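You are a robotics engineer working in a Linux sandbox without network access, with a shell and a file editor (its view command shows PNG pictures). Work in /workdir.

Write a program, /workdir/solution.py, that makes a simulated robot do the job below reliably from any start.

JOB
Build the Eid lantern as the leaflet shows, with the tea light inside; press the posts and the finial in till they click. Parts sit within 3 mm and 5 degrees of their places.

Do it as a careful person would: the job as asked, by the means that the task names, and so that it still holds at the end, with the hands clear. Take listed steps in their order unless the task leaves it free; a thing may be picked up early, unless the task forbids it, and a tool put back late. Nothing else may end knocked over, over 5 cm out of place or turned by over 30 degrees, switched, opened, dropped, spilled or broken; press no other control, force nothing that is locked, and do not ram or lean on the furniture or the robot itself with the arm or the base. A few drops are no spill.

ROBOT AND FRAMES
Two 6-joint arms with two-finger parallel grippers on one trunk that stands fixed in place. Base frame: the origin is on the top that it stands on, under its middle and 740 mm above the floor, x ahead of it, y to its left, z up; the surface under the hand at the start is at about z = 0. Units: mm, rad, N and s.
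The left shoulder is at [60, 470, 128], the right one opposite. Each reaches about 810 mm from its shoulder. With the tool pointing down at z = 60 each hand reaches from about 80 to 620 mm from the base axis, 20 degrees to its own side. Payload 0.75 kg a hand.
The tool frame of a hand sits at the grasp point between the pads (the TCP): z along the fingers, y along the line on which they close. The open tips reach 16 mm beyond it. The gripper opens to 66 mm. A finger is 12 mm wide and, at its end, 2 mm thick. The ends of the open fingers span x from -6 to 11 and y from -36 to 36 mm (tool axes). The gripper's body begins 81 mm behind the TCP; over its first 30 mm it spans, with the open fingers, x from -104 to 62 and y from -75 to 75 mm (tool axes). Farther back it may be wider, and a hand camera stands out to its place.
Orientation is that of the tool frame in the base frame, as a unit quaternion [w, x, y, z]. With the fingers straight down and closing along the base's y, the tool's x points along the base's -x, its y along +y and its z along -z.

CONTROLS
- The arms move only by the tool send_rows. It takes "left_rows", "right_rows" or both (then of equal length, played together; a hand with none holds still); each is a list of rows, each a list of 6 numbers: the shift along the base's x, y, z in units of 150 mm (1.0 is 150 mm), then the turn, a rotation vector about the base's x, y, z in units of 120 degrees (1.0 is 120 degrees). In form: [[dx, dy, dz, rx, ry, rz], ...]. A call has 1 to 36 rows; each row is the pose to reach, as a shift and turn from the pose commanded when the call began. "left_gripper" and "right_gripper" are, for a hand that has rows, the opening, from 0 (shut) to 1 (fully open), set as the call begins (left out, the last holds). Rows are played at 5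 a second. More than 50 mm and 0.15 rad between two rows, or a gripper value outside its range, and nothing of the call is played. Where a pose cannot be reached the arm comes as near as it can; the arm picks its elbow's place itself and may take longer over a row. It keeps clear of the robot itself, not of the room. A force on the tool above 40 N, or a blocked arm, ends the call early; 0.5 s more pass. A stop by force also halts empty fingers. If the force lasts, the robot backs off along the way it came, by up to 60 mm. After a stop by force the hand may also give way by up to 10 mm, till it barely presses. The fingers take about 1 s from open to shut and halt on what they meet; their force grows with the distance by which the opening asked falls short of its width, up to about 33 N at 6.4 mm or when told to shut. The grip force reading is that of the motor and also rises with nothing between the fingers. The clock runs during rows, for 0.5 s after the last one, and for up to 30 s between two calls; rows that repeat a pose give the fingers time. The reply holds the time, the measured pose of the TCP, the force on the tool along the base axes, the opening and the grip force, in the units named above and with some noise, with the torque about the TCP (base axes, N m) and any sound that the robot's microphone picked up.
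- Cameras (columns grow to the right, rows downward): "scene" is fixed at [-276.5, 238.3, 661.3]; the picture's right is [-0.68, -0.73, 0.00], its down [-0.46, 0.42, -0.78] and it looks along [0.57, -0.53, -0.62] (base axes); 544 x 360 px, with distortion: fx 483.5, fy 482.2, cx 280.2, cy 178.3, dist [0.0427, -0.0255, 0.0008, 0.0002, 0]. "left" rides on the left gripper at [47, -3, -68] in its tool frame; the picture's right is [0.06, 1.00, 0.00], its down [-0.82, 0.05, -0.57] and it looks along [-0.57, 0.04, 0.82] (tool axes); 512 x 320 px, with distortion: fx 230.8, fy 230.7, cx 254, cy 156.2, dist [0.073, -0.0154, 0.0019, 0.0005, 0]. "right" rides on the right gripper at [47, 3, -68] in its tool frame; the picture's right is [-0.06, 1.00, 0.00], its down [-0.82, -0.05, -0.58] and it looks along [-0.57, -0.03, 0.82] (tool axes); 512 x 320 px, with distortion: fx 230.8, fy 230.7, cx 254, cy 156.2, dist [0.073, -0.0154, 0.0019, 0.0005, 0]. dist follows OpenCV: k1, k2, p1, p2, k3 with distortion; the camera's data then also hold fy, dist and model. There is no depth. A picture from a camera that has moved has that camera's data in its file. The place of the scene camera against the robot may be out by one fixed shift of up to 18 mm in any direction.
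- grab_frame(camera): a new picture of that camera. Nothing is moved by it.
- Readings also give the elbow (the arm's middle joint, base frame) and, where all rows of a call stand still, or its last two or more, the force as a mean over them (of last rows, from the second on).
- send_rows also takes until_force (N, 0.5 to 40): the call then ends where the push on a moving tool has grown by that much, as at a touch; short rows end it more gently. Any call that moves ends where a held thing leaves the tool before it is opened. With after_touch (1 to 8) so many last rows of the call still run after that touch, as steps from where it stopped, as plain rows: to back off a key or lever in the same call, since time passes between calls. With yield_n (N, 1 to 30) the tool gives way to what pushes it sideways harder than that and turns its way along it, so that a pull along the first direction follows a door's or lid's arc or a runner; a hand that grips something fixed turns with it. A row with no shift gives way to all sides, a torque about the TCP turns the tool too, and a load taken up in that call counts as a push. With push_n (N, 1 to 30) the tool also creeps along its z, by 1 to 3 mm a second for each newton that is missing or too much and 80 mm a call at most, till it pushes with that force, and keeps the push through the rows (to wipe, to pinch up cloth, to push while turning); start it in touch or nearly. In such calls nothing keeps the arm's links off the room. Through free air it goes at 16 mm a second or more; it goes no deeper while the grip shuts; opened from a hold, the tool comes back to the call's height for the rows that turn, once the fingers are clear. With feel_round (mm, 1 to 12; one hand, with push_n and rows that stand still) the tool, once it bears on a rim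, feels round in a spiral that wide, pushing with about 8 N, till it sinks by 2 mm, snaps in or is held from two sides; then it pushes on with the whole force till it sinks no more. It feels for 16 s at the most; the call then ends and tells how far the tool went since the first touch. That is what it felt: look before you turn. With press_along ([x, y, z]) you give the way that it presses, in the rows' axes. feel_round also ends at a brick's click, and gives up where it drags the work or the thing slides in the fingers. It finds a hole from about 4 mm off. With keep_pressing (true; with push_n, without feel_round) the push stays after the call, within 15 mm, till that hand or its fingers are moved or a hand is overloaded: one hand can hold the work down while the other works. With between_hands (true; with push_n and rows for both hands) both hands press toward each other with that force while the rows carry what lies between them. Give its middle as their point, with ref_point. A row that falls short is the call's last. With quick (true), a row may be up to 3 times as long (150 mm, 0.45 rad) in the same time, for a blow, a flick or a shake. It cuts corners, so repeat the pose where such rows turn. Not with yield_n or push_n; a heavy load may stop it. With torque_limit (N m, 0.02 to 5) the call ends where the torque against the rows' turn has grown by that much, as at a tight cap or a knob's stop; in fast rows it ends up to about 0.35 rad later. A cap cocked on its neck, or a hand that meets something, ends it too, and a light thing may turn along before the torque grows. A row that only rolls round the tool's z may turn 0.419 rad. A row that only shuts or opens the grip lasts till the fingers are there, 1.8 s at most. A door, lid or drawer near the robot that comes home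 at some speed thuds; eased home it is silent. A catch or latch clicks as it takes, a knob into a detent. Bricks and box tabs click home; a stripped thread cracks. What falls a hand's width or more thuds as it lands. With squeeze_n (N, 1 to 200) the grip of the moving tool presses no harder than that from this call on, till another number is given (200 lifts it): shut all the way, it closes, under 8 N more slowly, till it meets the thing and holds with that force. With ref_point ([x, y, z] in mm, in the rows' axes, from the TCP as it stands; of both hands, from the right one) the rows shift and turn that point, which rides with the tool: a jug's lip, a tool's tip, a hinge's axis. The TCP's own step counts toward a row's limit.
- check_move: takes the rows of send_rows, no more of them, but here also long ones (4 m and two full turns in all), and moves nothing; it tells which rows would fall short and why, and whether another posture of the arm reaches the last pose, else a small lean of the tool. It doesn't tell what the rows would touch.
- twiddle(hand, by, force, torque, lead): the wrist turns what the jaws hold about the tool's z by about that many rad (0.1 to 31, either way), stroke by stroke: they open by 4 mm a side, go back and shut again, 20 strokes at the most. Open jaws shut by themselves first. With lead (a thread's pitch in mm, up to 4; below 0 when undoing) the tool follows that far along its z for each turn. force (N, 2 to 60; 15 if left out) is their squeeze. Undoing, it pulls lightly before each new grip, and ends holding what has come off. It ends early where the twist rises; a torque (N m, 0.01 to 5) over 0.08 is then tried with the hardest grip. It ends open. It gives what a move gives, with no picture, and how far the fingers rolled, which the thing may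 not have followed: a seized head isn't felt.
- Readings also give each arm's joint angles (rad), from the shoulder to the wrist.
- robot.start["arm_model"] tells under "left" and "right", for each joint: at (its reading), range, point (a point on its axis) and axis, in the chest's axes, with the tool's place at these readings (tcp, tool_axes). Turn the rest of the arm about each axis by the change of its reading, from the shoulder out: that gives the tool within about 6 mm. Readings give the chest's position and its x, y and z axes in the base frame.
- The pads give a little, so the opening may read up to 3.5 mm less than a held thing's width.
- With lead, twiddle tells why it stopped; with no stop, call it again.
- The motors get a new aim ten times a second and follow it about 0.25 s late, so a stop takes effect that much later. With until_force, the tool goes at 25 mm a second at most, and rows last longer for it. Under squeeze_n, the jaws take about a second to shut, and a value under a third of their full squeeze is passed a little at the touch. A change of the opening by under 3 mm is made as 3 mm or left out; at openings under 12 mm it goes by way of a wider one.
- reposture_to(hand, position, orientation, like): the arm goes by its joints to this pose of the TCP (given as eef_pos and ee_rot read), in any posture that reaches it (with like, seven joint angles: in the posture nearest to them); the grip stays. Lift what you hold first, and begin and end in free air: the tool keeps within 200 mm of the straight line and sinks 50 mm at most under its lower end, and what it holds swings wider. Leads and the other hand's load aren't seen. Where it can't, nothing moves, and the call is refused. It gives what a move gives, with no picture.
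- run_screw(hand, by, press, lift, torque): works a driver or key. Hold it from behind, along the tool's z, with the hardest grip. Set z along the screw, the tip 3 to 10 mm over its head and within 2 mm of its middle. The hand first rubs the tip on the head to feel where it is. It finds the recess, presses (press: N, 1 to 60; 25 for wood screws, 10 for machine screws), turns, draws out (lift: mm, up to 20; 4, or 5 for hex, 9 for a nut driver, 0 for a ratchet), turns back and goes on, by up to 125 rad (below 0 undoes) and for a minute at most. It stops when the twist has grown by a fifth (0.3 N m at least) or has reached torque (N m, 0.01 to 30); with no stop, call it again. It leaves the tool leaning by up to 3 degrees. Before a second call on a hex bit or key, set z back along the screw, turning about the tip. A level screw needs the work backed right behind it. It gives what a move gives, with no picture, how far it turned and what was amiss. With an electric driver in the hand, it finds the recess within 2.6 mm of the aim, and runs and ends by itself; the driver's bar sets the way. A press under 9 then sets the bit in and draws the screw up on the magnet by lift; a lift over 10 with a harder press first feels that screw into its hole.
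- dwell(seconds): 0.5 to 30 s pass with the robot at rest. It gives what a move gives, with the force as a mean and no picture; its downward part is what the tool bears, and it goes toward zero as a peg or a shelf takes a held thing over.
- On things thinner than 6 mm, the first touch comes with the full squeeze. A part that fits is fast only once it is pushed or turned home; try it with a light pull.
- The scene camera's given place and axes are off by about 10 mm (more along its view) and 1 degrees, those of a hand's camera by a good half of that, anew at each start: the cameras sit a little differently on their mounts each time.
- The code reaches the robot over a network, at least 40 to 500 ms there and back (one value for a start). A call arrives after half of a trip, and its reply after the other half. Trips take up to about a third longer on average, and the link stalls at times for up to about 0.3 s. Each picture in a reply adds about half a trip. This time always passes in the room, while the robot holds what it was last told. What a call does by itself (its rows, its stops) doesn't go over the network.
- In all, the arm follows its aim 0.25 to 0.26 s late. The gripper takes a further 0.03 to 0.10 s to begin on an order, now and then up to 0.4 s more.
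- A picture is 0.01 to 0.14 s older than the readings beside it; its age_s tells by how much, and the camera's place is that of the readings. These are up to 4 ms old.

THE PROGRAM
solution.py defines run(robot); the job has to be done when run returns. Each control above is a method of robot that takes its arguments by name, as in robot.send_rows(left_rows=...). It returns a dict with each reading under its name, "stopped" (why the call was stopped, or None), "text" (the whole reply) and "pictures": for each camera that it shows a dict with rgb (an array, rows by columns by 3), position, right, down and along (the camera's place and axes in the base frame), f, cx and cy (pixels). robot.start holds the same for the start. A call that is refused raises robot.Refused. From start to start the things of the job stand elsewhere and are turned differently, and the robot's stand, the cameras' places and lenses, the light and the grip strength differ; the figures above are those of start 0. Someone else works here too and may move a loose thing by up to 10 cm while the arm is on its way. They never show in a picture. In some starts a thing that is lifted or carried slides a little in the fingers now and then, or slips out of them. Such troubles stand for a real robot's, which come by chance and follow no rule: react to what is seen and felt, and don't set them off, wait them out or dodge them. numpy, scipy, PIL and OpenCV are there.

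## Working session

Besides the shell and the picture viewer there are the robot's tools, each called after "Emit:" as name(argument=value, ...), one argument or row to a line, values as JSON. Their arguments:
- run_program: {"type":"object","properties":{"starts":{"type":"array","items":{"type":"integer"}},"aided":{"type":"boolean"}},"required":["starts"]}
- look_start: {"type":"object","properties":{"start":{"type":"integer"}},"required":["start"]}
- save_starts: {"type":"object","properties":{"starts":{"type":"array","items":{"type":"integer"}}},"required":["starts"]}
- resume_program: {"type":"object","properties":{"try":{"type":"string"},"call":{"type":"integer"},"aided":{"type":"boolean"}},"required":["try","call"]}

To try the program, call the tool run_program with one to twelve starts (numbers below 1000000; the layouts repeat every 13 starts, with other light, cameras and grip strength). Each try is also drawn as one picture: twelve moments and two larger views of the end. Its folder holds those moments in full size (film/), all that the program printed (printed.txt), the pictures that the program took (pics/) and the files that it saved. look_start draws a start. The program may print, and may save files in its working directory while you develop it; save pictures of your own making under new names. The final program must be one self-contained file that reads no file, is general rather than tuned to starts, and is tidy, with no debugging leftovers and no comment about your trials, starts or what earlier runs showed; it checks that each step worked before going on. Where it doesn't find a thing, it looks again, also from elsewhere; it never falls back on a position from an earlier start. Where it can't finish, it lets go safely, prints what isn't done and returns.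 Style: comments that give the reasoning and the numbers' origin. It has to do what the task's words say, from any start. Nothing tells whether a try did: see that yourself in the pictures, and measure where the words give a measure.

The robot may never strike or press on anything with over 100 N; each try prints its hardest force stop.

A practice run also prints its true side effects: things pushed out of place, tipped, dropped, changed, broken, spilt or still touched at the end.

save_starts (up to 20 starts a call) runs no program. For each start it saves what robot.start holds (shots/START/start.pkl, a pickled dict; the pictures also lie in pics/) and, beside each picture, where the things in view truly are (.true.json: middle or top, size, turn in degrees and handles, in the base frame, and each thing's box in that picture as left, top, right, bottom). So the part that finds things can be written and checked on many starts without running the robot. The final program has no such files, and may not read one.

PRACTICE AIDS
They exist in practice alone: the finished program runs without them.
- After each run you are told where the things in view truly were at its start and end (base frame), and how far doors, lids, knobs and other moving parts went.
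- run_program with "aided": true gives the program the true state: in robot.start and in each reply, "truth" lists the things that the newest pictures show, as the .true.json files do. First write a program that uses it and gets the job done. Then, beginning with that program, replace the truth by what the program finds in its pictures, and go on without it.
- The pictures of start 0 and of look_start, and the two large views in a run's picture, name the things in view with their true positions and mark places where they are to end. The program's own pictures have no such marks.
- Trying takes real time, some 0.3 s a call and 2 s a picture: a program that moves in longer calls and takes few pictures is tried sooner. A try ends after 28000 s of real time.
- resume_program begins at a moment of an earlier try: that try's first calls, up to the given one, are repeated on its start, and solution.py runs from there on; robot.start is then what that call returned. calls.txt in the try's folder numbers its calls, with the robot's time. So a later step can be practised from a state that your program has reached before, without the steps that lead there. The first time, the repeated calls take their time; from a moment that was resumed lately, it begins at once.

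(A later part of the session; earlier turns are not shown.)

```bash
cd /workdir && cat src/g_job.py
```

```text
# ---------------------------------------------------------------- grips and seats

class Grip:
    """How a part is taken: its width between the pads, their opening on the way to it, a function that
    lists the tool's poses for the part's pose, and whether the pads lie on flat faces. Grips are deep, since
    a part may slide down. `views` says how far aside of those poses, and above, the camera sees how it sits."""

    def __init__(self, width, opening, poses, flats=False, views=((0, 45), (0, 85))):
        self.width, self.opening, self.poses, self.flats, self.views = width, opening, poses, flats, views


class Seat:
    """A part's pose on another thing, the turns about its z that are as good, and the height above it
    at which a near miss leaves the part."""

    def __init__(self, on, T, turns, rim):
        self.on, self.pose, self.turns, self.rim = on, T, turns, rim


def pinch(point, heading, lean=0.0):
    """The tool's pose with its fingertips at a point."""
    return shift(*point) @ aimed(heading, lean * DEG) @ shift(*-FINGERTIP)


def post_poses(T):
    return [T @ pinch((0, 0, POST_LENGTH - 25), heading, lean) for heading in QUARTERS for lean in range(0, 25, 4)]


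def panel_poses(T):
    """It leans in its slot, and the fingers will set it upright. The camera has to see its near lower corner,
    so the more the hand must lean for reach, the nearer to that edge it grips. Beyond 12 degrees the upper
    corner would be in the pads' shadow; then it grips in the middle, where a slide won't turn the panel."""
    T = flat(*T[:2, 3], yaw_of(T), T[2, 3])
    across = {lean: 22 - 0.7 * lean - PANEL_WIDTH / 2 if lean <= 12 else 0 for lean in range(0, 49, 4)}
    return [T @ turn(Z * a) @ pinch((x, 0, PANEL_HEIGHT - 20), 0, lean) for a in HALVES for lean, x in across.items()]


def tea_light_poses(T, headings=ALL_ROUND, leans=(0,), height=RING_HEIGHT):
    """As low on its wall as the ring will let the fingertips go."""
    return [pinch(T[:3, 3] + (height + abs(lean) / 10) * Z, heading, lean) @ shift(x=1.5)
            for heading in headings for lean in leans]


def roof_poses(T):
    return [T @ pinch((0, 0, COLLAR_TOP - 16), heading, lean) for heading in QUARTERS for lean in (0, 8, 16, 24)]


def finial_poses(T, leans=(32,), ways=(np.pi,), rolls=(0, 14, -14)):
    """High on the barrel, with the tips past its axis to a millimetre over the table. It has to be stood up
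    by a quarter turn, so the hand leans a third of that toward the peg, and the rest back over the roof."""
    x, y, z = apply(T, (0, 0, 12))
    along = flat(x, y, np.arctan2(T[1, 2], T[0, 2]), z)
    return [along @ turn(X * roll * DEG) @ pinch((0, 0, 0), way, lean) @ shift(z=6.5)
            for way in ways for lean in leans for roll in rolls]


def crescent_poses(T, yaw):
    """For the standing finial: on the crescent's solid foot, with the pads in the plane that it is to take."""
    return [pinch(apply(T, (0, 0, 20)), yaw + a, lean) for a in HALVES for lean in range(0, 45, 4)]


POST_GRIP = Grip(16, 36, post_poses, True)
TEA_LIGHT_GRIP = Grip(38, 62, tea_light_poses)
# A panel's height shows only from the side, and so do the posts under the roof.
PANEL_GRIP = Grip(2, 20, panel_poses, True, [(aside, 45) for aside in (-70, 70, -45, 45)])
ROOF_GRIP = Grip(28, 50, roof_poses, False, [(aside, 45) for aside in (125, -125, 90, -90)])
FINIAL_GRIP = Grip(18, 27, finial_poses)
# For fetching them out of a tight spot, any grip will do.
TEA_LIGHT_ANYHOW = Grip(38, 56, lambda T: tea_light_poses(T, leans=(0, 12, -12, 24, -24, 36)))
FINIAL_ANYHOW = Grip(18, 27, lambda T: finial_poses(T, range(-39, 40, 13), HALVES, range(-28, 29, 14)))


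def squared(T, flats):
    """A thing's pose in the tool frame once the pads have shut on it: its axis lies between them,
    and with `flats` a pair of its faces lies against them."""
    axis = T[:3, 2]
    T = shift(*FINGERTIP) @ turn(np.cross(axis, unit(axis * (1, 0, 1)))) @ shift(*-FINGERTIP) @ T
    if flats:
        T = T @ turn(Z * wrap(np.arctan2(T[1, 1], T[1, 0]), 90 * DEG))
    return shift(y=-T[1, 3]) @ T


# ---------------------------------------------------------------- taking parts and putting them down

class Handling(Bench):
    JOSTLED = spread([1.5, 1.5, 0], [0, 0, 0.8])
    # The pads keep a part in their plane to a few tenths; within it, it may sit anyhow.
    IN_GRIP = spread([1, 0.2, 1], [0.35, 1.5, 0.35])
    CREEP = spread([0.3, 0.05, 0.5], [0.05, 0.3, 0.05])
    DROPPED = spread([1.5, 1.5, 3], [3, 3, 3])
    FAST = spread([0.1] * 3, [0.1, 0.1, 0.3])
    earlier_clicks = 0

    def see(self, *things):
        """Learn from a new picture. Returns those of the things that it does not show."""
        picture = self.arm.look()
        if self.held:
            self.follow_slide(picture)
        missing = self.study(picture, *things)
        if not missing:
            return []
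        for root in {thing.root() for thing in missing} - {self.held}:
            self.world.doubt(root, self.sweep_spread.get(root, self.DROPPED) * 0.6)
        return self.study(picture, *things)

    def reconsider(self, picture, part, poses, play):
        """A part's long edges can hide from a plain fit that it has shifted along them. So other poses are
        tried, each give or take `play`, and one is taken if it fits clearly better. Returns whether one is."""
        world, kept = self.world, part.pose
        best, cov, fit = kept, world.cov.copy(), world.fit(picture, [part])
        quality, count = fit.quality[0] + 0.03, fit.counts[part]
        for T in poses:
            world.put(part, T, play, part.on)
            fit = world.fit(picture, [part])
            if fit.quality[0] > quality and fit.counts[part] > 0.6 * count and fit.shows(part):
                best, quality = moved(T, fit.x[len(self.arm.errors):][:6]), fit.quality[0]
        part.pose, world.cov = best, cov
        return best is not kept

    def follow_slide(self, picture):
        """The held part may have slid down in the fingers."""
        part, up = self.held, self.arm.tool()[2, :3]
        self.world.doubt(part, self.CREEP)
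        # A round part may also roll. One with flat faces turns only as far as its weight has a lever.
        flats = part in self.posts + self.panels
        lever = np.linalg.norm(np.cross(apply(part.pose, part.shape.corners.mean(0)) - FINGERTIP, up))
        play = spread([1.5, 0.15, 2.5], [0.3, 0.8 + lever / 5, 0.3]) if flats else spread([1.5, 0.3, 2.5], [1, 4, 2])
        lower = [shift(*-drop * up) @ squared(part.pose, flats) for drop in (1, 5, 9, 13)]
        if self.reconsider(picture, part, lower, play):
            self.world.doubt(part, self.IN_GRIP)

    def jostled(self, thing):
        """A thing may have slid a little since it was last seen, and panels may lean the other way."""
        self.world.doubt(thing, self.JOSTLED)
        for panel in self.panels:
            if panel.on is thing is self.rack:
                self.world.doubt(panel, spread([0.3, 0.5, 0], [2, 0, 0.3]))

    def over(self, seat, height, a=0.0):
        return self.world.where(seat.on) @ seat.pose @ flat(0, 0, a, height)

    def way_to(self, part, grip, T, seat=None, ignore=(), coming=(), room=4):
        """Which of a grip's poses is best for a part at T; None if there is none. The hand is to reach the
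        seat with it, and to be 12 mm clear of obstacles yet to come, as pressing drags the base that far."""
        obstacles, poses = self.obstacles([part, *ignore]), grip.poses(T)

        def suits(k):
            ends = [self.over(seat, seat.rim, a) @ inv(T) @ poses[k] for a in seat.turns] if seat else []
            return (all(self.best([poses[k]], grip.opening, cloud, 12) is not None for cloud in coming)
                    and (not seat or self.best(ends, grip.width, obstacles, 6, 30) is not None))
        # What it lies on is no obstacle, as the grips are made to stay just clear of that.
        under = (np.linalg.norm(obstacles[:, :2] - T[:2, 3], axis=1) < 6) & (obstacles[:, 2] < T[2, 3] + 5)
        standing = obstacles[obstacles[:, 2] > obstacles[under, 2].max(initial=0) + 1]
        return self.best(poses, grip.opening, standing, room, suits=suits)

    def take(self, part, grip, seat=None, ignore=()):
        """Shut the fingers on a part, with a look from 60 and from 20 mm above."""
        arm, world, root = self.arm, self.world, part.root()
        # A part is looked for together with what it is on. But the roof hides that, and on the roof
        # the finial hardly shows from above, gold on gold.
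        under = part if part is self.roof else part.on or part
        sought = (under,) if under is self.roof else (under, part)
        for _ in range(4):
            # Where room is scarce, less will do; last of all a fingertip may graze an edge.
            ways = (self.way_to(part, grip, world.where(part), seat, ignore, room=room) for room in (4, 1.5, -1))
            k = next((k for k in ways if k is not None), None)
            if k is None:
                raise Trouble(f"the hand finds no way to take the {part.name}")

            def above(height):
                return self.reachable(backed(grip.poses(world.where(part))[k], height))
            self.travel(above(60), grip.opening)
            self.jostled(root)
            for height in (20, 7):
                missing, idle = self.see(*sought), arm.force[2]
                if missing or not arm.straight(above(height)):
                    break
            if under in missing:
                self.search(root)
                continue
            if root is not self.base:
                self.homes[part] = Seat(part.on, part.pose, HALVES, RACK_DEPTH)
            if missing:
                raise Lost(f"the {part.name} is not where it was")
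            if arm.force[2] > idle + 7 or not arm.funnel(FINGERTIP, apply(above(0), FINGERTIP), 3.5):
                arm.relax()
            arm.grip(0)
            # The pads give, so the opening reads up to 3.5 mm short; on nothing they read 0.
            if max(grip.width - 4.5, 0.4) < arm.opening < grip.width + 2:
                world.put(part, squared(inv(arm.tool()) @ world.where(part), grip.flats), self.IN_GRIP, arm)
                self.held = part
                return
            arm.grip(grip.opening)
        raise Trouble(f"the {part.name} could not be gripped")

    def pick(self, part, grip, seat=None, ignore=()):
        """Take a part and lift it till it is clear of everything."""
        self.take(part, grip, seat, ignore)
        T = self.world.where(part)
        around = apply(inv(T), self.obstacles())
        lift = next(h for h in range(22, 400, 10) if part.shape.distance(around - h * T[2, :3]) > 6)
        self.arm.straight(self.reachable(raised(self.arm.tool(), lift)), 10, free=False)

    def let_go(self, T, on, opening, play):
        """Open and rise. The part is then thought to be at T on what carries it, give or take `play`."""
        if self.arm.opening < opening - 3:
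            self.arm.relax()
            self.arm.grip(opening)
        self.world.put(self.held, T, play, on)
        self.held = None
        self.rise(45)
        self.jostled(self.base)

    def lay(self, T):
        """Lower the held part onto the table or the board, at T, and let go."""
        arm, part = self.arm, self.held
        self.travel(raised(T @ inv(part.pose), 25))
        self.see(part)
        arm.straight(raised(T @ inv(part.pose), 8), 10)
        arm.funnel(part.pose[:3, 3], T[:3, 3] - 3 * Z)
        self.let_go(T, None, arm.opening + 11, self.sweep_spread[part] * (1, 1, 0.1, 1, 1, 1))

    def put_back(self):
        """Return the held part to where it was taken from."""
        part, home = self.held, self.homes[self.held]
        if home.on is None:
            self.lay(home.pose)
        else:
            self.enter(home, 20, 2, 3)
            self.let_go(home.pose, home.on, self.arm.opening + 15, self.DROPPED / 2)

    def on_board(self, spot, margin):
        if not self.world.known(self.board):
            return False
        return (np.abs(apply(inv(self.board.pose), (*spot, 0))[:2]) < BOARD.corners[:, :2].max(0) - margin).all()

    def free_spot(self, grip, ignore, coming):
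        """The nearest pose in which to lay the held part so that there will be ample room to take it by `grip`."""
        arm, part, obstacles = self.arm, self.held, self.obstacles()
        here, radius = self.world.where(part)[:2, 3], np.abs(part.shape.corners).max() + 15
        standing = obstacles[obstacles[:, 2] > BOARD_TOP + 1]
        # If it sits rolled in the fingers, it is laid down rolled, to keep the hand off the table.
        rests = [part.shape.rest @ turn(Z * roll * DEG) for roll in sorted(range(-90, 91, 10), key=abs)]
        rest = next((T for T in rests if self.clearance(T @ inv(part.pose), obstacles[:0]) > 0), rests[0])
        spots = [np.array([x, y]) for x in range(130, 520, 25) for y in range(-600, -80, 25)]
        spots = [spot for spot in spots if 220 < np.linalg.norm(arm.shoulder[:2] - spot) < 490]
        for room, spot in itertools.product((12, 5), sorted(spots, key=lambda p: np.linalg.norm(p - here))):
            # It has to be the bare table, or the bare board well within its edges.
            near = obstacles[np.linalg.norm(obstacles[:, :2] - spot, axis=1) < radius, 2]
            if len(near) and not (near.max() < BOARD_TOP + 1 and self.on_board(spot, radius - 10)):
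                continue
            inward = np.arctan2(*(arm.shoulder[:2] - spot)[::-1])
            lies = [flat(*spot, inward + a, near.max(initial=0)) @ rest for a in ALL_ROUND[::2]]
            hands = [T @ inv(part.pose) for T in lies]

            def roomy(k):
                return self.way_to(part, grip, lies[k], None, ignore, coming, room) is not None
            # A round part has room in all its turns or in none.
            if part.shape.repeats or roomy(0):
                k = self.best(hands, grip.opening, standing,
                              suits=lambda k: roomy(k) and self.free_route(raised(hands[k], 25)))
                if k is not None:
                    return lies[k]
        raise Trouble(f"there is no free spot for the {part.name}")

    def hover(self, seat, a, looks):
        """Bring the held part over its seat by way of some (sideways, height) looks. Returns what they miss."""
        for n, (y, height) in enumerate(looks):
            T = self.over(seat, seat.rim + height, a) @ inv(self.held.pose)
            if y:
                views = [T @ shift(abs(y) / 4, y * share) for share in (1, 0.8, 0.6)]
                self.travel(next((U for U in views if self.arm.joints_for(U) is not None), self.reachable(views[0])))
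            elif n:
                self.arm.straight(T, 10)
            else:
                self.travel(T)
            if not n:
                self.jostled(seat.on.root())
            missing = self.see(seat.on, self.held)
            if missing:
                return missing
< truncated lines 284-303 >
...issing:
                self.search(seat.on.root())
            if missing:
                continue
            tip = apply(part.pose, (0, 0, low))
            for height, give in ((seat.rim + 1.5, 6), (goal, 2.5)):
                freely = arm.funnel(tip, apply(self.over(seat, height + low), (*aside, 0)), 2.5, give)
            if newtons:
                arm.push(tip, newtons)
            world.doubt(part, self.IN_GRIP)
            self.jostled(seat.on.root())
            self.see(part) if part is self.roof else self.see(seat.on, part)
            height, tips = apply(inv(self.over(seat, 0)) @ arm.tool(), [part.pose[:3, 3], FINGERTIP])[:, 2]
            if (newtons or freely) and (height < max(seat.rim - 3.5, (seat.rim + goal) / 2) or tips < seat.rim + 1.5):
                return seat.turns[k]
            arm.relax()
            arm.straight(raised(arm.tool(), max(seat.rim - height, 0) + 15), 10, free=False)
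        raise Trouble(f"the {part.name} does not go into its place")

    def click(self, seat):
        """Press the held part ever harder till the microphone hears it click, and let go. Returns whether it did.
        The force is taken off slowly, since a jerk can pop the part out again."""
        arm, part = self.arm, self.held
        place = inv(self.world.where(seat.on)) @ self.world.where(part)
        for newtons in range(12, 31, 4):
            if arm.clicks <= self.earlier_clicks:
                arm.push(part.pose[:3, 3], newtons)
        arm.relax(10)
        arm.grip(36)
        clicked = arm.clicks > self.earlier_clicks
        self.let_go(seat.pose if clicked else place, seat.on, 36, self.FAST if clicked else self.DROPPED / 2)
        return clicked

    def way_to_shove(self, part):
        """The tool's pose and its step for pushing a part toward more room with the shut fingertips, or None."""
        arm, T = self.arm, self.world.where(part)
        corners, obstacles = apply(T, part.shape.corners), self.obstacles([part])
        floor = corners[:, 2].min()
        middle = np.r_[(corners.min(0) + corners.max(0))[:2] / 2, floor + 5]
        standing = obstacles[obstacles[:, 2] > floor + 3]

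        def room(p):
            """Tall things count as nearer, and so do the ends of the arm's reach and of the area."""
            away = np.linalg.norm(standing[:, :2] - p[:2], axis=1) - 0.6 * np.minimum(standing[:, 2] - floor, 120)
            return min(away.min(), 480 - np.linalg.norm((p - arm.shoulder)[:2]), *(p[:2] - self.AREA[0] - 40))
        shoves = []
        for way in (about_z(a)[:, 0] for a in ALL_ROUND):
            free = itertools.takewhile(lambda s: part.shape.distance(apply(inv(T), standing - way * s)) > -1.5,
                                       range(10, 81, 10))
            shoves += [(room(middle + way * s), s, way) for s in list(free)[-1:] if s >= 30]
        tilts = [(lean, 0) for lean in (0, 20, -20, 38, -38)] + [(0, roll) for roll in (20, -20, 42, -42)]
        hands = [aimed(a, lean * DEG, roll * DEG) @ shift(*-FINGERTIP) for a in ALL_ROUND[::2] for lean, roll in tilts]
        for _, length, way in sorted(shoves, key=lambda shove: -shove[0]):
            behind = ((middle - corners) @ way).max() + 12
            starts = [shift(*middle - way * behind) @ hand for hand in hands]

            def suits(k):
                stops = [shift(*way * s) @ starts[k] for s in np.linspace(0, length + 12, 9)]
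                return all(arm.joints_for(U) is not None and self.clearance(U, standing, 0) > 1 for U in stops)
            k = self.best(starts, 0, standing, 1, suits=suits)
            if k is not None:
                return starts[k], way * (length + 12)
        return None

    def shove(self, part):
        """Push a small part out of a place where the hand can't take it, and find it again."""
        arm, way = self.arm, self.way_to_shove(part)
        if way:
            start, step = way
            self.travel(raised(start, 35), 0)
            middle, before = part.shape.corners.mean(0), part.pose
            self.see(part)
            start = shift(*apply(part.pose, middle) - apply(before, middle)) @ start
            arm.straight(raised(start, 7))
            arm.funnel(FINGERTIP, apply(start, FINGERTIP), 3.5)
            arm.straight(shift(*step) @ start, 10, free=False)
            self.rise(45)
        self.search(part)

    def visit(self, part, grip):
        """Whether one of a grip's views shows a part. If they miss what it stands on, too, that is sought first."""
        missing = []
        for _ in range(2):
            if part.on in missing:
                self.search(part.root())
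            for aside, height in grip.views:
                views = [self.reachable(raised(T, height) @ shift(y=aside)) for T in grip.poses(self.world.where(part))]
                k = self.best(views, self.arm.opening, self.obstacles(), headroom=0)
                if k is not None:
                    self.travel(views[k])
                    missing = self.see(part.on, part)
                    if not missing:
                        return True
        return False

    def seated(self, part):
        """Whether a part was last seen within 2.5 mm and 3 degrees of its seat."""
        off = inv(self.seats[part].pose) @ part.pose
        return part.on is self.seats[part].on and np.linalg.norm(off[:3, 3]) < 2.5 and tilt_of(off) < 3 * DEG

    def sits(self, part, grip):
        if not self.visit(part, grip):
            raise Lost(f"the {part.name} is not seen in its place")
        return self.seated(part)

    def recover(self, part, grip):
        """Find a lost part. Near its slot in the rack or near its seat, it may have dropped into that;
        a post may also have landed beside the hole, standing on its peg."""
        last, self.held = self.world.where(part)[:2, 3], None
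        self.world.put(part, self.world.where(part), self.DROPPED)
        self.rise(45)
        for seat in (self.homes.get(part), self.seats[part]):
            if seat and seat.on and np.linalg.norm(self.over(seat, 0)[:2, 3] - last) < 40:
                self.world.put(part, seat.pose, self.DROPPED, seat.on)
                seen = self.visit(part, grip)
                if part in self.posts:
                    beside = [seat.pose @ shift(x, y, PEG_LENGTH) for x in (-9, 0, 9) for y in (-9, 0, 9)]
                    if self.reconsider(self.arm.look(), part, beside, spread([4, 4, 1], [0.5, 0.5, 12])):
                        self.world.put(part, part.pose, self.DROPPED, seat.on)
                        seen = self.visit(part, grip)
                if seen:
                    return
        self.search(part)


# ---------------------------------------------------------------- the job

class Job(Handling):
    def __init__(self, robot):
        super().__init__(robot)
        self.to_do = self.posts + [self.tea_light] + self.panels + [self.roof, self.finial]

    def plan(self):
        """Every part's seat, in the leaflet's order.

        The hand will stand the finial up pointing square to the green panels, and its wrist can't do
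        that along the line from the shoulder. So the purple panels are to face more nearly that way."""
        x, y, _ = abs(apply(inv(self.base.pose), self.arm.shoulder))
        purple = 0.0 if y > x else 90 * DEG
        self.seats = {post: Seat(self.base, socket, QUARTERS, PEG_LENGTH) for post, socket in zip(self.posts, SOCKETS)}
        self.seats[self.tea_light] = Seat(self.base, shift(z=BASE_TOP), QUARTERS, RING_HEIGHT)
        panels = sorted(self.panels, key=lambda panel: panel.shape is not PANELS["purple"])
        for panel, side in zip(panels, purple + QUARTERS[[0, 2, 1, 3]]):
            self.seats[panel] = Seat(self.base, turn(Z * side) @ shift(y=42, z=BASE_TOP), HALVES, POST_LENGTH)
        self.seats[self.roof] = Seat(self.base, shift(z=POST_TOP - EAVE_DEPTH), QUARTERS, EAVE_DEPTH)
        self.seats[self.finial] = Seat(self.roof, flat(0, 0, purple + 90 * DEG, COLLAR_TOP), HALVES, FINIAL_PEG)

    @property
    def crescent_grip(self):
        return Grip(3, 28, lambda T: crescent_poses(T, yaw_of(self.over(self.seats[self.finial], 0))), True,
                    [(aside, 45) for aside in (95, -95, 70, -70)])

    def free(self, part):
        """Move a small part aside if the hand won't be able to take it once the earlier parts are in."""
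        grip, anyhow = (FINIAL_GRIP, FINIAL_ANYHOW) if part is self.finial else (TEA_LIGHT_GRIP, TEA_LIGHT_ANYHOW)
        order = list(self.seats)
        earlier = [t for t in order[:order.index(part)] if t.root() is not self.base]
        coming = [apply(self.over(self.seats[t], 0), t.shape.cloud()) for t in earlier]
        if self.way_to(part, grip, self.world.where(part), None, earlier, coming) is None:
            self.pick(part, anyhow)
            self.lay(self.free_spot(grip, earlier, coming))
        return True

    def set_post(self, post):
        seat = self.seats[post]
        if self.seated(post):
            self.take(post, POST_GRIP)
        else:
            self.pick(post, POST_GRIP, seat)
            self.enter(seat, 36, 5, 8)
        return self.click(seat)

    def set_tea_light(self, light):
        """Square to the base, the hand's body passes between the posts."""
        seat = self.seats[light]
        square_on = Grip(38, 52, lambda T: tea_light_poses(T, yaw_of(self.base.pose) + QUARTERS, height=9))
        if not self.seated(light):
            if light.on is self.base:
                self.pick(light, square_on, ignore=self.posts)
            else:
                self.free(light)
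                self.pick(light, TEA_LIGHT_GRIP)
            # It is round, so it is counted as turned the way that the hand holds it.
            light.pose = light.pose @ turn(Z * -yaw_of(aimed(0) @ light.pose))
            self.enter(seat, 44, 0.5, 3, ignore=self.posts + [self.base])
            self.let_go(seat.pose, self.base, 45, spread([1, 1, 2], [3, 3, 0.01]))
        return self.sits(light, square_on)

    def set_panel(self, panel):
        arm, world, seat = self.arm, self.world, self.seats[panel]
        if not self.seated(panel):
            self.pick(panel, PANEL_GRIP, seat)
            a = self.enter(seat, 2, POST_LENGTH - 14, 0)
            # It goes down till it stands, or till the fingers are about to meet a post.
            posts = np.vstack([apply(world.where(post), POST.cloud()) for post in self.posts])
            lowest = next(h for h in range(0, 200, 2)
                          if self.clearance(self.over(seat, h, a) @ inv(panel.pose), posts, load=False) > 1)
            arm.funnel(panel.pose[:3, 3], self.over(seat, lowest + 1)[:3, 3], 15, 6)
            self.let_go(seat.pose, self.base, 16, spread([0.3, 0.3, 3], [0.2, 0.2, 0.2]))
        return self.sits(panel, PANEL_GRIP)

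    def set_roof(self, roof):
        """The roof hides the lantern from the hand's camera, so that is looked at from both sides."""
        seat = self.seats[roof]
        if not self.seated(roof):
            self.pick(roof, ROOF_GRIP, seat)
            self.enter(seat, 50, 0, 4, ((110, 35), (-110, 35)))
            self.let_go(seat.pose, self.base, 44, spread([1.5, 1.5, 2.5], [2, 2, 1.5]))
        return self.sits(roof, ROOF_GRIP)

    def set_finial(self, finial):
        """The grip that stands it up holds it from the side, where the wrist gives way under a press.
        So it is only stood in its hole. Then flat pads on the crescent turn it true, and press it from above."""
        seat, world = self.seats[finial], self.world
        if finial.on is None:
            self.free(finial)
            roughly = Seat(seat.on, seat.pose, np.add.outer(HALVES, np.arange(-30, 31, 15) * DEG).ravel(), seat.rim)
            self.pick(finial, FINIAL_GRIP, roughly)
            world.doubt(finial, spread([0, 0, 0], [4, 1, 2]))
            a = self.enter(roughly, 20, 3, 3)
            self.let_go(seat.pose @ flat(0, 0, a, 1), seat.on, 36, spread([0.3, 0.3, 1], [1.5, 1.5, 4]))
        if not self.visit(finial, self.crescent_grip):
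            raise Lost("the finial does not stand in its hole")
        self.take(finial, self.crescent_grip)
        return self.click(seat) and self.sits(finial, self.crescent_grip)

    def do(self, step, part, grip):
        """Repeat a step till it works. A part that is lost on the way is found again. After any other trouble
        a held part is put back, to be taken afresh, and a small one that lies badly is pushed elsewhere."""
        self.earlier_clicks, troubles, last = self.arm.clicks, 0, None
        for _ in range(12):
            try:
                if isinstance(last, Lost):
                    self.recover(part, grip)
                elif self.held:
                    self.put_back()
                elif last and part in (self.tea_light, self.finial) and part.on is None:
                    self.shove(part)
                last = None
                if step(part):
                    return
            except Lost as loss:
                last = loss
            except Trouble as trouble:
                last, troubles = trouble, troubles + 1
                if troubles == 6:
                    raise
        raise Trouble(f"the {part.name} does not stay in its place")

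    def make_room(self):
        """Where this fails, it is tried again when the part's turn has come."""
        for part, grip in ((self.tea_light, TEA_LIGHT_GRIP), (self.finial, FINIAL_GRIP)):
            with contextlib.suppress(Trouble):
                self.do(self.free, part, grip)

    def assemble(self):
        steps = {POST: (self.set_post, POST_GRIP), TEA_LIGHT: (self.set_tea_light, TEA_LIGHT_GRIP),
                 ROOF: (self.set_roof, ROOF_GRIP), FINIAL: (self.set_finial, self.crescent_grip)}
        for part in [part for part in self.seats if part in self.to_do]:
            step, grip = steps.get(part.shape, (self.set_panel, PANEL_GRIP))
            self.do(step, part, grip)
            self.to_do.remove(part)

    def withdraw(self):
        """Take the hand away. What it still holds is put back, or else lowered till something bears it."""
        arm = self.arm
            if self.held:
                self.put_back()
        with contextlib.suppress(Trouble, Lost):
            if arm.holding:
                arm.funnel(FINGERTIP, apply(arm.tool(), FINGERTIP) * (1, 1, 0))
                arm.relax()
                arm.grip(arm.opening + 15)
        self.held = None
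        with contextlib.suppress(Trouble):
            self.rise(80)


def run(robot):
    job = Job(robot)
    try:
        job.survey()
        job.plan()
        job.make_room()
        job.assemble()
        print("The lantern is built.")
    except Exception as trouble:  # whatever it was, the hand must not be left holding or pressing
        print(f"Stopped: {trouble}. Not in place: {', '.join(part.name for part in job.to_do)}.")
    job.withdraw()
```

```bash
cd /workdir && cat src/f_eyes.py src/e_world.py
```

```text
# ---------------------------------------------------------------- finding things and getting about

def spread(shifts, degrees):
    return np.r_[shifts, np.array(degrees) * DEG]


def raised(T, height):
    return shift(z=height) @ T


def backed(T, height):
    """Raised within the plane between the fingers, so that a rolled hand passes what lies between them."""
    up = Z - T[2, 1] * T[:3, 1]
    return shift(*up * height / up[2]) @ T


class Bench:
    """The right arm at the table: what it knows of the things, how it finds them, and how it gets about."""

    AREA = ((20, -680), (640, 200))
    # (x, y, z, heading, lean): together these show the whole area from above.
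    VIEWS = [(300, -400, 280, 0, -20), (150, -220, 280, 0, -20), (270, -220, 280, 0, -20),
             (380, -220, 270, 0, -15), (290, -100, 260, 60, -10)]
    MORE_VIEWS = [(220, -330, 290, 90, -15), (330, -300, 280, -90, -15), (300, -540, 270, 0, -15),
                  (200, -60, 260, 90, -5), (400, -120, 240, 30, 0)]
    TRUNK_RADIUS = 45
    ON_TABLE = spread([15, 15, 0.05], [0.01, 0.01, 6])

    def __init__(self, robot):
        self.robot, self.arm = robot, Arm(robot, "right")
        self.world = world = World(self.arm)
        self.base, self.rack = world.add("base", BASE), world.add("rack", RACK)
        self.posts = [world.add("post", POST) for _ in RACK_POSTS]
        self.panels = [world.add("panel", PANELS["green"]) for _ in RACK_PANELS]
        self.tea_light, self.roof = world.add("tea light", TEA_LIGHT), world.add("roof", ROOF)
        self.finial, self.board = world.add("finial", FINIAL), world.add("board", BOARD)
        # How far off a sweep may leave each of them. The small ones may be on the board or half on it.
        self.sweep_spread = {self.base: self.ON_TABLE, self.rack: self.ON_TABLE, self.board: self.ON_TABLE,
                             self.tea_light: spread([4, 4, 5], [1.5, 1.5, 0.01]),
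                             self.roof: spread([5, 5, 5], [5, 5, 5]), self.finial: spread([4, 5, 4], [1, 15, 12])}
        self.leaflet, self.base_yaw, self.held, self.homes, self.seats = np.zeros((0, 3)), 0.0, None, {}, {}
        # The robot's own trunk, and this arm's column on its foot plate.
        column = [circle(75, z) for z in range(0, 200, 20)] + [circle(r, 20, 48) for r in (80, 100)]
        self.fixtures = np.vstack([np.vstack(column) + self.arm.shoulder * (1, 1, 0)]
                                  + [circle(self.TRUNK_RADIUS, z) for z in range(0, 200, 20)])

    # ---- finding

    def survey(self):
        arm, world = self.arm, self.world
        other = Arm(self.robot, "left")
        other.follow(other.arc_to(other.joints_for(shift(300, 420, 250) @ aimed(0))), 66)
        pictures = []
        for view in self.VIEWS:
            arm.follow(arm.arc_to(arm.joints_for(self.view_pose(*view))), 66)
            arm.wake()
            pictures.append(arm.look())
        arm.gains = table_gains([picture.rgb for picture in pictures])
        for picture in pictures:
            picture.rgb *= arm.gains.astype(np.float32)
        arm.mount, share = find_mount(pictures[1:3], arm.nominal_mount)
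        if share < 0.5:
            raise Trouble("the hand's camera does not show the fingers")
        # Till the base has taught the arm's errors, pictures do not fit together, so each is swept alone.
        if not any(self.find(self.base, [pictures[k]]) for k in (2, 3, 1, 0, 4)):
            self.search(self.base)
        for picture in sorted(pictures, key=lambda p: np.linalg.norm(p.q - world.last_q))[1:]:
            self.study(picture, self.base)
        self.find_leaflet(pictures)
        self.find_wall(pictures)
        for post, T in zip(self.posts, RACK_POSTS):
            world.put(post, T, spread([0.3, 0.3, 0.1], [0.3, 0.3, 1]), self.rack)
        for panel, T in zip(self.panels, RACK_PANELS):
            world.put(panel, T, spread([0.5, 0.5, 0.1], [2, 0.1, 0.5]), self.rack)
        for thing in (self.rack, self.roof, self.tea_light, self.finial):
            if not self.find(thing, pictures):
                self.search(thing)
        self.find(self.board, pictures)
        self.read_colours(pictures)

    @staticmethod
    def view_pose(x, y, z, heading, lean):
        return shift(x, y, z) @ aimed(heading * DEG, lean * DEG)

    def find_leaflet(self, pictures):
        """The leaflet is the only wide white thing. It leans back by 20 degrees from its foot, 265 mm high."""
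        plan = Plan(self.arm, pictures, (380, -620), (720, 200))
        white = cv2.blur((plan.colour("white", 0)[0] > 0.15).astype(np.float32), (20, 20)) > 0.45
        foot = np.array([plan.xy[row, line.argmax()] for row, line in enumerate(white) if line.sum() > 20])
        if len(foot) > 20:
            # Its straight foot is taken from the middle of the rows, where nothing stands before it.
            slope = np.median((foot[20:, 0] - foot[:-20, 0]) / (foot[20:, 1] - foot[:-20, 1]))
            x = np.median(foot[:, 0] - slope * foot[:, 1])
            ends = foot[np.abs(x + slope * foot[:, 1] - foot[:, 0]) < 20, 1]
            self.leaflet = np.array([(x + slope * y + 0.364 * z, y, z) for z in range(0, 280, 20)
                                     for y in np.arange(ends.min() - 30, ends.max() + 40, 20)]).reshape(-1, 3)

    def find_wall(self, pictures):
        """The room's wall runs along the table's right edge, some 20 mm beyond it."""
        plan = Plan(self.arm, pictures, (100, -800), (400, -500))
        like, seen = plan.colour("table", 0)
        amount = (like * seen).sum(1) / np.maximum(seen.sum(1), 1)
        edge = plan.xy[np.argmax(amount > amount.max() / 2), 0, 1]
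        wall = [(x, edge - 20, z) for x in range(0, 700, 25) for z in range(0, 500, 25)]
        self.fixtures = np.vstack([self.fixtures, wall])

    def read_colours(self, pictures):
        """The two panels whose faces show the most purple against green are the purple ones."""
        face = np.array([(x, 0, z) for x in np.linspace(-33, 33, 12) for z in np.linspace(25, 92, 12)])
        purple = np.zeros(len(self.panels))
        for k, panel in enumerate(self.panels):
            seen = []
            for picture in pictures:
                to_camera = inv(self.arm.camera(picture))
                points = apply(to_camera @ self.world.where(panel), face)
                pixels = picture.project(points)
                shows = picture.inside(pixels) & (points[:, 2] > 20)
                for other in self.panels[:k] + self.panels[k + 1:]:
                    back = inv(to_camera @ self.world.where(other))
                    shows &= ~other.shape.hides(back[:3, 3], apply(back, points), 3)
                seen.append([picture.sample(pixels[None], picture.map(c))[0] @ shows for c in ("purple", "green")])
            amounts = np.sum(seen, 0)
            purple[k] = (amounts[0] + 1) / (amounts.sum() + 2)
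        for rank, k in enumerate(np.argsort(-purple)):
            colour = "purple" if rank < 2 else "green"
            self.panels[k].name, self.panels[k].shape = colour + " panel", PANELS[colour]

    def find(self, thing, pictures, on_top=False):
        """Sweep the pictures for a loose thing's colours, and try the best places by its edges.
        It is sought on the table and the board, or with `on_top` on the rack, the base and the like."""
        world, thing.pose, thing.on = self.world, None, None
        plan = Plan(self.arm, pictures, *self.AREA, self.held)
        allowed = np.linalg.norm(plan.xy, axis=2) > self.TRUNK_RADIUS + 10
        if len(self.leaflet):
            foot = self.leaflet[self.leaflet[:, 2] == 0]
            allowed &= plan.xy[..., 0] < np.interp(plan.xy[..., 1], foot[:, 1], foot[:, 0], np.inf, np.inf)
        for other in (self.base, self.rack) + (() if thing is self.board else (self.roof, self.tea_light)):
            if other.on is None and world.known(other) and not on_top:
                own = (plan.xy - other.pose[:2, 3]) @ other.pose[:2, :2]
                allowed &= (np.abs(own) > other.shape.corners[:, :2].max(0) + 3).any(2)
        floor = BASE_TOP if on_top else 0 if self.sweep_spread[thing] is self.ON_TABLE else BOARD_TOP / 2
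        # Under its roof, the base is found by way of that.
        mark, on_thing = (self.roof, self.roof.pose) if self.roof.on is thing else (thing, np.eye(4))
        for score, place in plan.sweep(mark.shape, floor + on_thing[2, 3], allowed):
            if score < 0.1:
                break
            tries = []
            for rest in [mark.shape.rest] + mark.shape.mixups:
                T = place @ rest @ inv(on_thing)
                if thing is self.base:
                    # Of the square's four turns, the one nearest to the last keeps what is built on it in place.
                    T = T @ turn(Z * 90 * DEG * np.round(wrap(self.base_yaw - yaw_of(T)) / (90 * DEG)))
                world.put(thing, T, self.sweep_spread[thing])
                fits = [f for f in (world.fit(p, self.with_load(thing), 10) for p in pictures) if f.shows(mark)]
                # From afar they look much alike, so a mix-up has to fit better by a tenth.
                merit = sum(f.shares[mark] - 0.1 * bool(tries) for f in fits)
                tries.append((merit, T, sorted(fits, key=lambda f: -f.shares[mark] * f.counts[mark])))
            _, thing.pose, fits = max(tries, key=lambda t: t[0])
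            if fits:
                world.keep(fits[0])
                for fit in fits[1:3]:
                    self.study(fit.picture, thing)
                return True
        thing.pose = None
        return False

    def search(self, thing):
        """Look for a loose thing: a small one first from here, then any from high up, beginning over and
        round where it was."""
        if thing not in self.sweep_spread:
            raise Gone(f"the {thing.name} has fallen, and the hand can take it only standing")
        views = self.VIEWS + self.MORE_VIEWS
        if thing.pose is not None:
            x, y = self.world.where(thing)[:2, 3]
            heading = np.arctan2(y - self.arm.shoulder[1], x - self.arm.shoulder[0]) / DEG
            views = sorted(views, key=lambda v: np.hypot(v[0] + 30 - x, v[1] - y))
            views[2:2] = [(x + dx, y + dy, 250, heading, -10) for dx, dy, _ in circle(120, 0, 6)]
        if self.base.pose is not None:
            self.base_yaw = yaw_of(self.base.pose)
        small = self.sweep_spread[thing] is not self.ON_TABLE
        if small and self.find(thing, [self.arm.look()]):
            return
        self.rise(240 - self.arm.tool()[2, 3])
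        thing.pose, thing.on = None, None
        pictures = []
        for T in (self.reachable(self.view_pose(*view)) for view in views):
            with contextlib.suppress(Trouble):
                if self.clearance(T, self.obstacles(), 66) > 0:
                    self.travel(T, None if self.held else 66)
                    pictures.append(self.arm.look())
                    if self.find(thing, pictures[-2:]):
                        return
        if not (small and any(self.find(thing, [picture], True) for picture in pictures)):
            raise Gone(f"the {thing.name} is nowhere to be seen")

    def with_load(self, *things):
        """These things with all that stands on them or that they stand on."""
        return [t for t in self.world.things if t.root() in [thing.root() for thing in things]]

    def study(self, picture, *needed):
        """Learn from a picture about the needed things. Returns those of them that it does not show. Two
        things that stand on one vouch for it, and one of them does if it is merely out of sight."""
        wanted = self.with_load(*needed)
        while wanted:
            fit = self.world.fit(picture, wanted)
            wrong = [t for t in wanted if fit.counts[t] >= 12 and not fit.shows(t)]
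            if not wrong:
                self.world.keep(fit)
                shown = [t for t in wanted if fit.shows(t)]
                vouched = [t for t in needed if sum(s.on is t for s in shown) >= (1 if t in wanted else 2)]
                return [t for t in needed if t not in shown + vouched]
            wanted.remove(min(wrong, key=fit.shares.get))
        return list(needed)

    # ---- getting about

    def obstacles(self, ignore=()):
        things = [t for t in self.world.things if self.world.known(t) and t is not self.held and t not in ignore]
        return np.vstack([self.leaflet, self.fixtures] + [apply(self.world.where(t), t.shape.cloud()) for t in things])

    def clearance(self, T, obstacles, opening=None, load=True):
        """The room between the obstacles and the hand at T, with its fingers and what it holds."""
        opening = self.arm.opening if opening is None else opening
        parts = [(HAND, np.eye(4))] + [(finger, shift(y=side * opening / 2)) for side, finger in FINGERS]
        if self.held and load:
            parts.append((self.held.shape, self.held.pose))
        near = apply(inv(T), obstacles[np.linalg.norm(obstacles - T[:3, 3], axis=1) < 300])
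        if apply(T, HAND.corners)[:, 2].min() < BOARD_TOP + 4:
            return -99
        return min(shape.distance(apply(inv(U), near)) for shape, U in parts)

    def reachable(self, T):
        """T, leant away from the shoulder as little as the arm needs, about the foot of what it holds."""
        pivot = (T @ self.held.pose if self.held else T)[:3, 3]
        axis = unit(np.cross(pivot - self.arm.shoulder, Z))
        for lean in np.arange(0, 46, 3) * DEG:
            leant = shift(*pivot) @ turn(axis * lean) @ shift(*-pivot) @ T
            if self.arm.joints_for(raised(leant, 5)) is not None:
                return leant
        return T

    def rise(self, height):
        """Straight up by so much, or by as much of it as the arm can."""
        for h in np.arange(height, 0, -10):
            path = self.arm.line_to(self.reachable(raised(self.arm.tool(), h)))
            if path:
                self.arm.follow(path)
                self.arm.wake()
                return

    def route(self, T, level, speed):
        """The joints along a way to T: straight up to a height, over in an arc, and straight down."""
        arm = self.arm
        up, down = (self.reachable(raised(U, level - U[2, 3])) if level > U[2, 3] + 10 else None
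                    for U in (arm.tool(), T))
        path = [arm.q] if up is None else arm.line_to(up, speed * 0.7)
        over = None if path is None else arm.joints_for(T if down is None else down, path[-1])
        if over is None:
            return None
        last = [] if down is None else arm.line_to(T, speed * 0.7, over)
        return None if last is None else path[up is None:] + arm.arc_to(over, speed, path[-1]) + last

    def free_route(self, T, opening=None):
        """The lowest route to T that passes 15 mm clear of everything, or as clear as its ends are.
        Failing that, a tighter and slower one, or None."""
        arm = self.arm
        obstacles, here = self.obstacles(), arm.tool()
        width = max(arm.opening, opening or 0)
        ends = min(self.clearance(U, obstacles, width) for U in (here, T))
        for room, speed in ((min(15, ends - 2.5), 45), (min(8, ends - 4), 20), (min(3, ends - 4), 12)):
            for level in np.arange(min(here[2, 3], T[2, 3]), 380, 25):
                path = self.route(T, level, 10)
                if path and all(self.clearance(arm.tool(q), obstacles, width) > room for q in path):
                    return self.route(T, level, speed)
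        return None

    def travel(self, T, opening=None):
        path = self.free_route(T, opening)
        if path is None:
            raise Trouble(f"there is no free way to {T[:3, 3].round()}")
        if not self.arm.follow(path, opening):
            raise Trouble(f"the arm was stopped on its way ({self.arm.stopped})")

    def best(self, poses, opening, obstacles, room=4, headroom=25, suits=None):
        """Which of some tool poses is the most upright and least twisted one that has room, can be
        reached, also from above, and `suits` what is to follow; None if there is none."""
        costs = {}
        for k, T in enumerate(poses):
            q = self.arm.joints_for(T)
            if q is not None and self.arm.joints_for(raised(T, headroom)) is not None:
                costs[k] = 3 * (np.pi - tilt_of(T)) + 0.25 * abs(q[3]) + 0.25 * abs(q[5]) + 2 * (abs(q[4]) < 0.5)
        for k in sorted(costs, key=costs.get):
            if all(self.clearance(raised(poses[k], h), obstacles, opening, False) > room for h in (0, 20, 40, 60)):
                if suits is None or suits(k):
                    return k
        return None


# ---------------------------------------------------------------- where things are

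class Thing:
    """A shape with its pose on what carries it: the table (None), another thing, or the arm."""

    def __init__(self, name, shape, slot):
        self.name, self.shape, self.slot = name, shape, slot
        self.pose, self.on = None, None

    def root(self):
        return self.on.root() if isinstance(self.on, Thing) else self


class World:
    """The things' poses and the arm's errors, with one covariance for all (an extended Kalman filter).

    Every picture so improves both, and most of all the place of a held part against its target."""

    def __init__(self, arm):
        self.arm, self.things = arm, []
        self.cov = np.diag(arm.ERROR_SPREAD ** 2)
        self.last_q = arm.q

    def add(self, name, shape):
        thing = Thing(name, shape, len(self.cov) + np.arange(6))
        self.cov = np.pad(self.cov, (0, 6))
        self.things.append(thing)
        return thing

    def put(self, thing, T, spread, on=None):
        """Start afresh with a thing."""
        thing.pose, thing.on = T, on
        self.cov[thing.slot] = 0
        self.cov[:, thing.slot] = 0
        self.doubt(thing, spread)

    def doubt(self, thing, spread):
        """Let a thing have shifted and turned by so much: a held one in the tool's frame, any other in
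        its own. If that lies on its side, its y is taken to be up, however it has rolled."""
        effect, axes = np.eye(6), thing.pose[:3, :3]
        if thing.on is self.arm:
            effect[:3, 3:] = np.cross(np.eye(3), thing.pose[:3, 3]).T
        else:
            lying = np.array([np.cross(Z, axes[:, 2]), Z, axes[:, 2]]).T
            effect[:3, :3] = effect[3:, 3:] = axes if abs(axes[2, 2]) > 0.5 else lying
        self.cov[np.ix_(thing.slot, thing.slot)] += effect * np.square(spread) @ effect.T

    def where(self, thing):
        carrier = np.eye(4) if thing.on is None else self.arm.tool() if thing.on is self.arm else self.where(thing.on)
        return carrier @ thing.pose

    def known(self, thing):
        return thing.pose is not None and (thing.on in (None, self.arm) or self.known(thing.on))

    def fit(self, picture, wanted, reach=20.0):
        """Fit the wanted things to a picture, changing nothing yet."""
        arm = self.arm
        free = list(dict.fromkeys(list(wanted) + [t.root() for t in wanted]))
        shown = list(wanted) + [t for t in self.things if self.known(t) and t not in wanted]
        slots = np.concatenate([np.arange(len(arm.errors))] + [t.slot for t in free])
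        part = {t: slice(len(arm.errors) + 6 * k, len(arm.errors) + 6 * k + 6) for k, t in enumerate(free)}
        fingers = fingers_in(picture, arm.mount, picture.opening)

        def scene(x):
            to_camera = {arm: inv(arm.mount), None: inv(arm.camera(picture, arm.errors + x[:len(arm.errors)]))}

            def place(t):
                if t not in to_camera:
                    to_camera[t] = place(t.on) @ (moved(t.pose, x[part[t]]) if t in part else t.pose)
                return to_camera[t]
            return [(picture, t.shape, place(t), t in wanted) for t in shown] + fingers

        # What the error model leaves out grows with the way that the joints have come since the last fit.
        cov = self.cov.copy()
        way = np.linalg.norm(picture.q - self.last_q)
        seat = np.arange(len(arm.errors) - 6, len(arm.errors))
        cov[seat, seat] += np.repeat([0.4, 0.08 * DEG], 3) ** 2 * min(way + 0.02, 1.5)
        fit = Fit(scene, cov[np.ix_(slots, slots)], reach=reach)
        fit.picture, fit.slots, fit.before = picture, slots, cov
        fit.shares = {t: fit.found[i] for i, t in enumerate(wanted)}
        fit.counts = {t: fit.count[i] for i, t in enumerate(wanted)}
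        fit.shows = lambda t: fit.counts[t] >= 12 and fit.shares[t] > t.shape.least_share
        return fit

    def keep(self, fit):
        """Take a fit over. What was not in it follows as far as its errors go together with those that were."""
        inner = fit.before[np.ix_(fit.slots, fit.slots)]
        gain = np.linalg.solve(inner, fit.before[fit.slots]).T
        change = gain @ fit.x
        cov = fit.before - gain @ (inner - fit.cov) @ gain.T
        self.cov, self.last_q = (cov + cov.T) / 2, fit.picture.q
        self.arm.errors = self.arm.errors + change[:len(self.arm.errors)]
        for thing in self.things:
            if thing.pose is not None:
                thing.pose = moved(thing.pose, change[thing.slot])


class Plan:
    """The table from above, put together from pictures: colour maps at any height on a 2.5 mm grid."""

    CELL = 2.5

    def __init__(self, arm, pictures, low, high, held=None):
        self.low = np.array(low, float)
        self.xy = np.stack(np.meshgrid(*[np.arange(a, b, self.CELL) for a, b in zip(low, high)]), -1)
        self.views, self._maps = [], {}
        for picture in pictures:
            free = np.ones(picture.rgb.shape[:2], np.float32)
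            in_view = [item[1:3] for item in fingers_in(picture, arm.mount, picture.opening)]
            for shape, T in in_view + ([(held.shape, inv(arm.mount) @ held.pose)] if held else []):
                for _, corners in shape.solids:
                    ends = apply(T, corners)
                    lines = np.vstack([np.linspace(a, ends, 12).reshape(-1, 3) for a in ends])
                    outline = picture.project(lines[lines[:, 2] > 6]).clip(-2000, 2000)
                    cv2.fillConvexPoly(free, cv2.convexHull(outline.astype(np.int32)), 0)
            self.views.append((picture, inv(arm.camera(picture)), cv2.erode(free, np.ones((7, 7)))))

    def colour(self, colour, z):
        """The mean likeness to a colour at height z, and where any picture shows that level."""
        if (colour, z) not in self._maps:
            total = weight = 0
            for picture, to_camera, free in self.views:
                points = apply(to_camera, np.dstack([self.xy, np.full(self.xy.shape[:2], z)]))
                pixels = picture.project(points)
                # Steep views count most, since tall things hide least in them.
                steep = (inv(to_camera)[2, 3] - z) / np.linalg.norm(points, axis=2)
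                shows = picture.sample(pixels, free) * picture.inside(pixels, 1) * (points[..., 2] > 20) * steep ** 6
                total, weight = total + shows * picture.sample(pixels, picture.map(colour)), weight + shows
            self._maps[colour, z] = (total / np.maximum(weight, 1e-6)).astype(np.float32), weight > 0.01
        return self._maps[colour, z]

    def sweep(self, shape, floor=0.0, allowed=True, most=3):
        """The best places for a shape by its colour patches, as (score up to 1, place), the best first."""
        reach = max(np.abs(points[:, :2]).max() for _, points, _ in shape.patches) * 1.45
        half = int(reach / self.CELL) + 1
        yaws = np.linspace(0, shape.repeats, int(shape.repeats * min(reach, 130) / 8) + 1, endpoint=False)
        best, best_yaw = np.full(self.xy.shape[:2], -9.0), np.zeros(self.xy.shape[:2])
        for yaw in yaws:
            score = 0
            for colour, points, weight in shape.patches:
                like, seen = self.colour(colour, points[0, 2] + floor)
                cells = np.round(apply(turn(Z * yaw), points)[:, :2] / self.CELL).astype(int) + half
                kernel = np.zeros((2 * half + 1,) * 2, np.float32)
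                np.add.at(kernel, (cells[:, 1], cells[:, 0]), weight / len(cells))
                # What no picture shows neither speaks for a place nor against it.
                score = score + cv2.filter2D(np.where(seen, like, np.float32(0.3)), -1, kernel)
            best_yaw, best = np.where(score > best, yaw, best_yaw), np.maximum(best, score)
        best = np.where(allowed, best / sum(max(weight, 0) for _, _, weight in shape.patches), -9)
        places = []
        for _ in range(most):
            cell = np.unravel_index(best.argmax(), best.shape)
            places.append((best[cell], flat(*self.xy[cell], best_yaw[cell], floor)))
            best[np.linalg.norm(self.xy - self.xy[cell], axis=2) < 30] = -9
        return places
```

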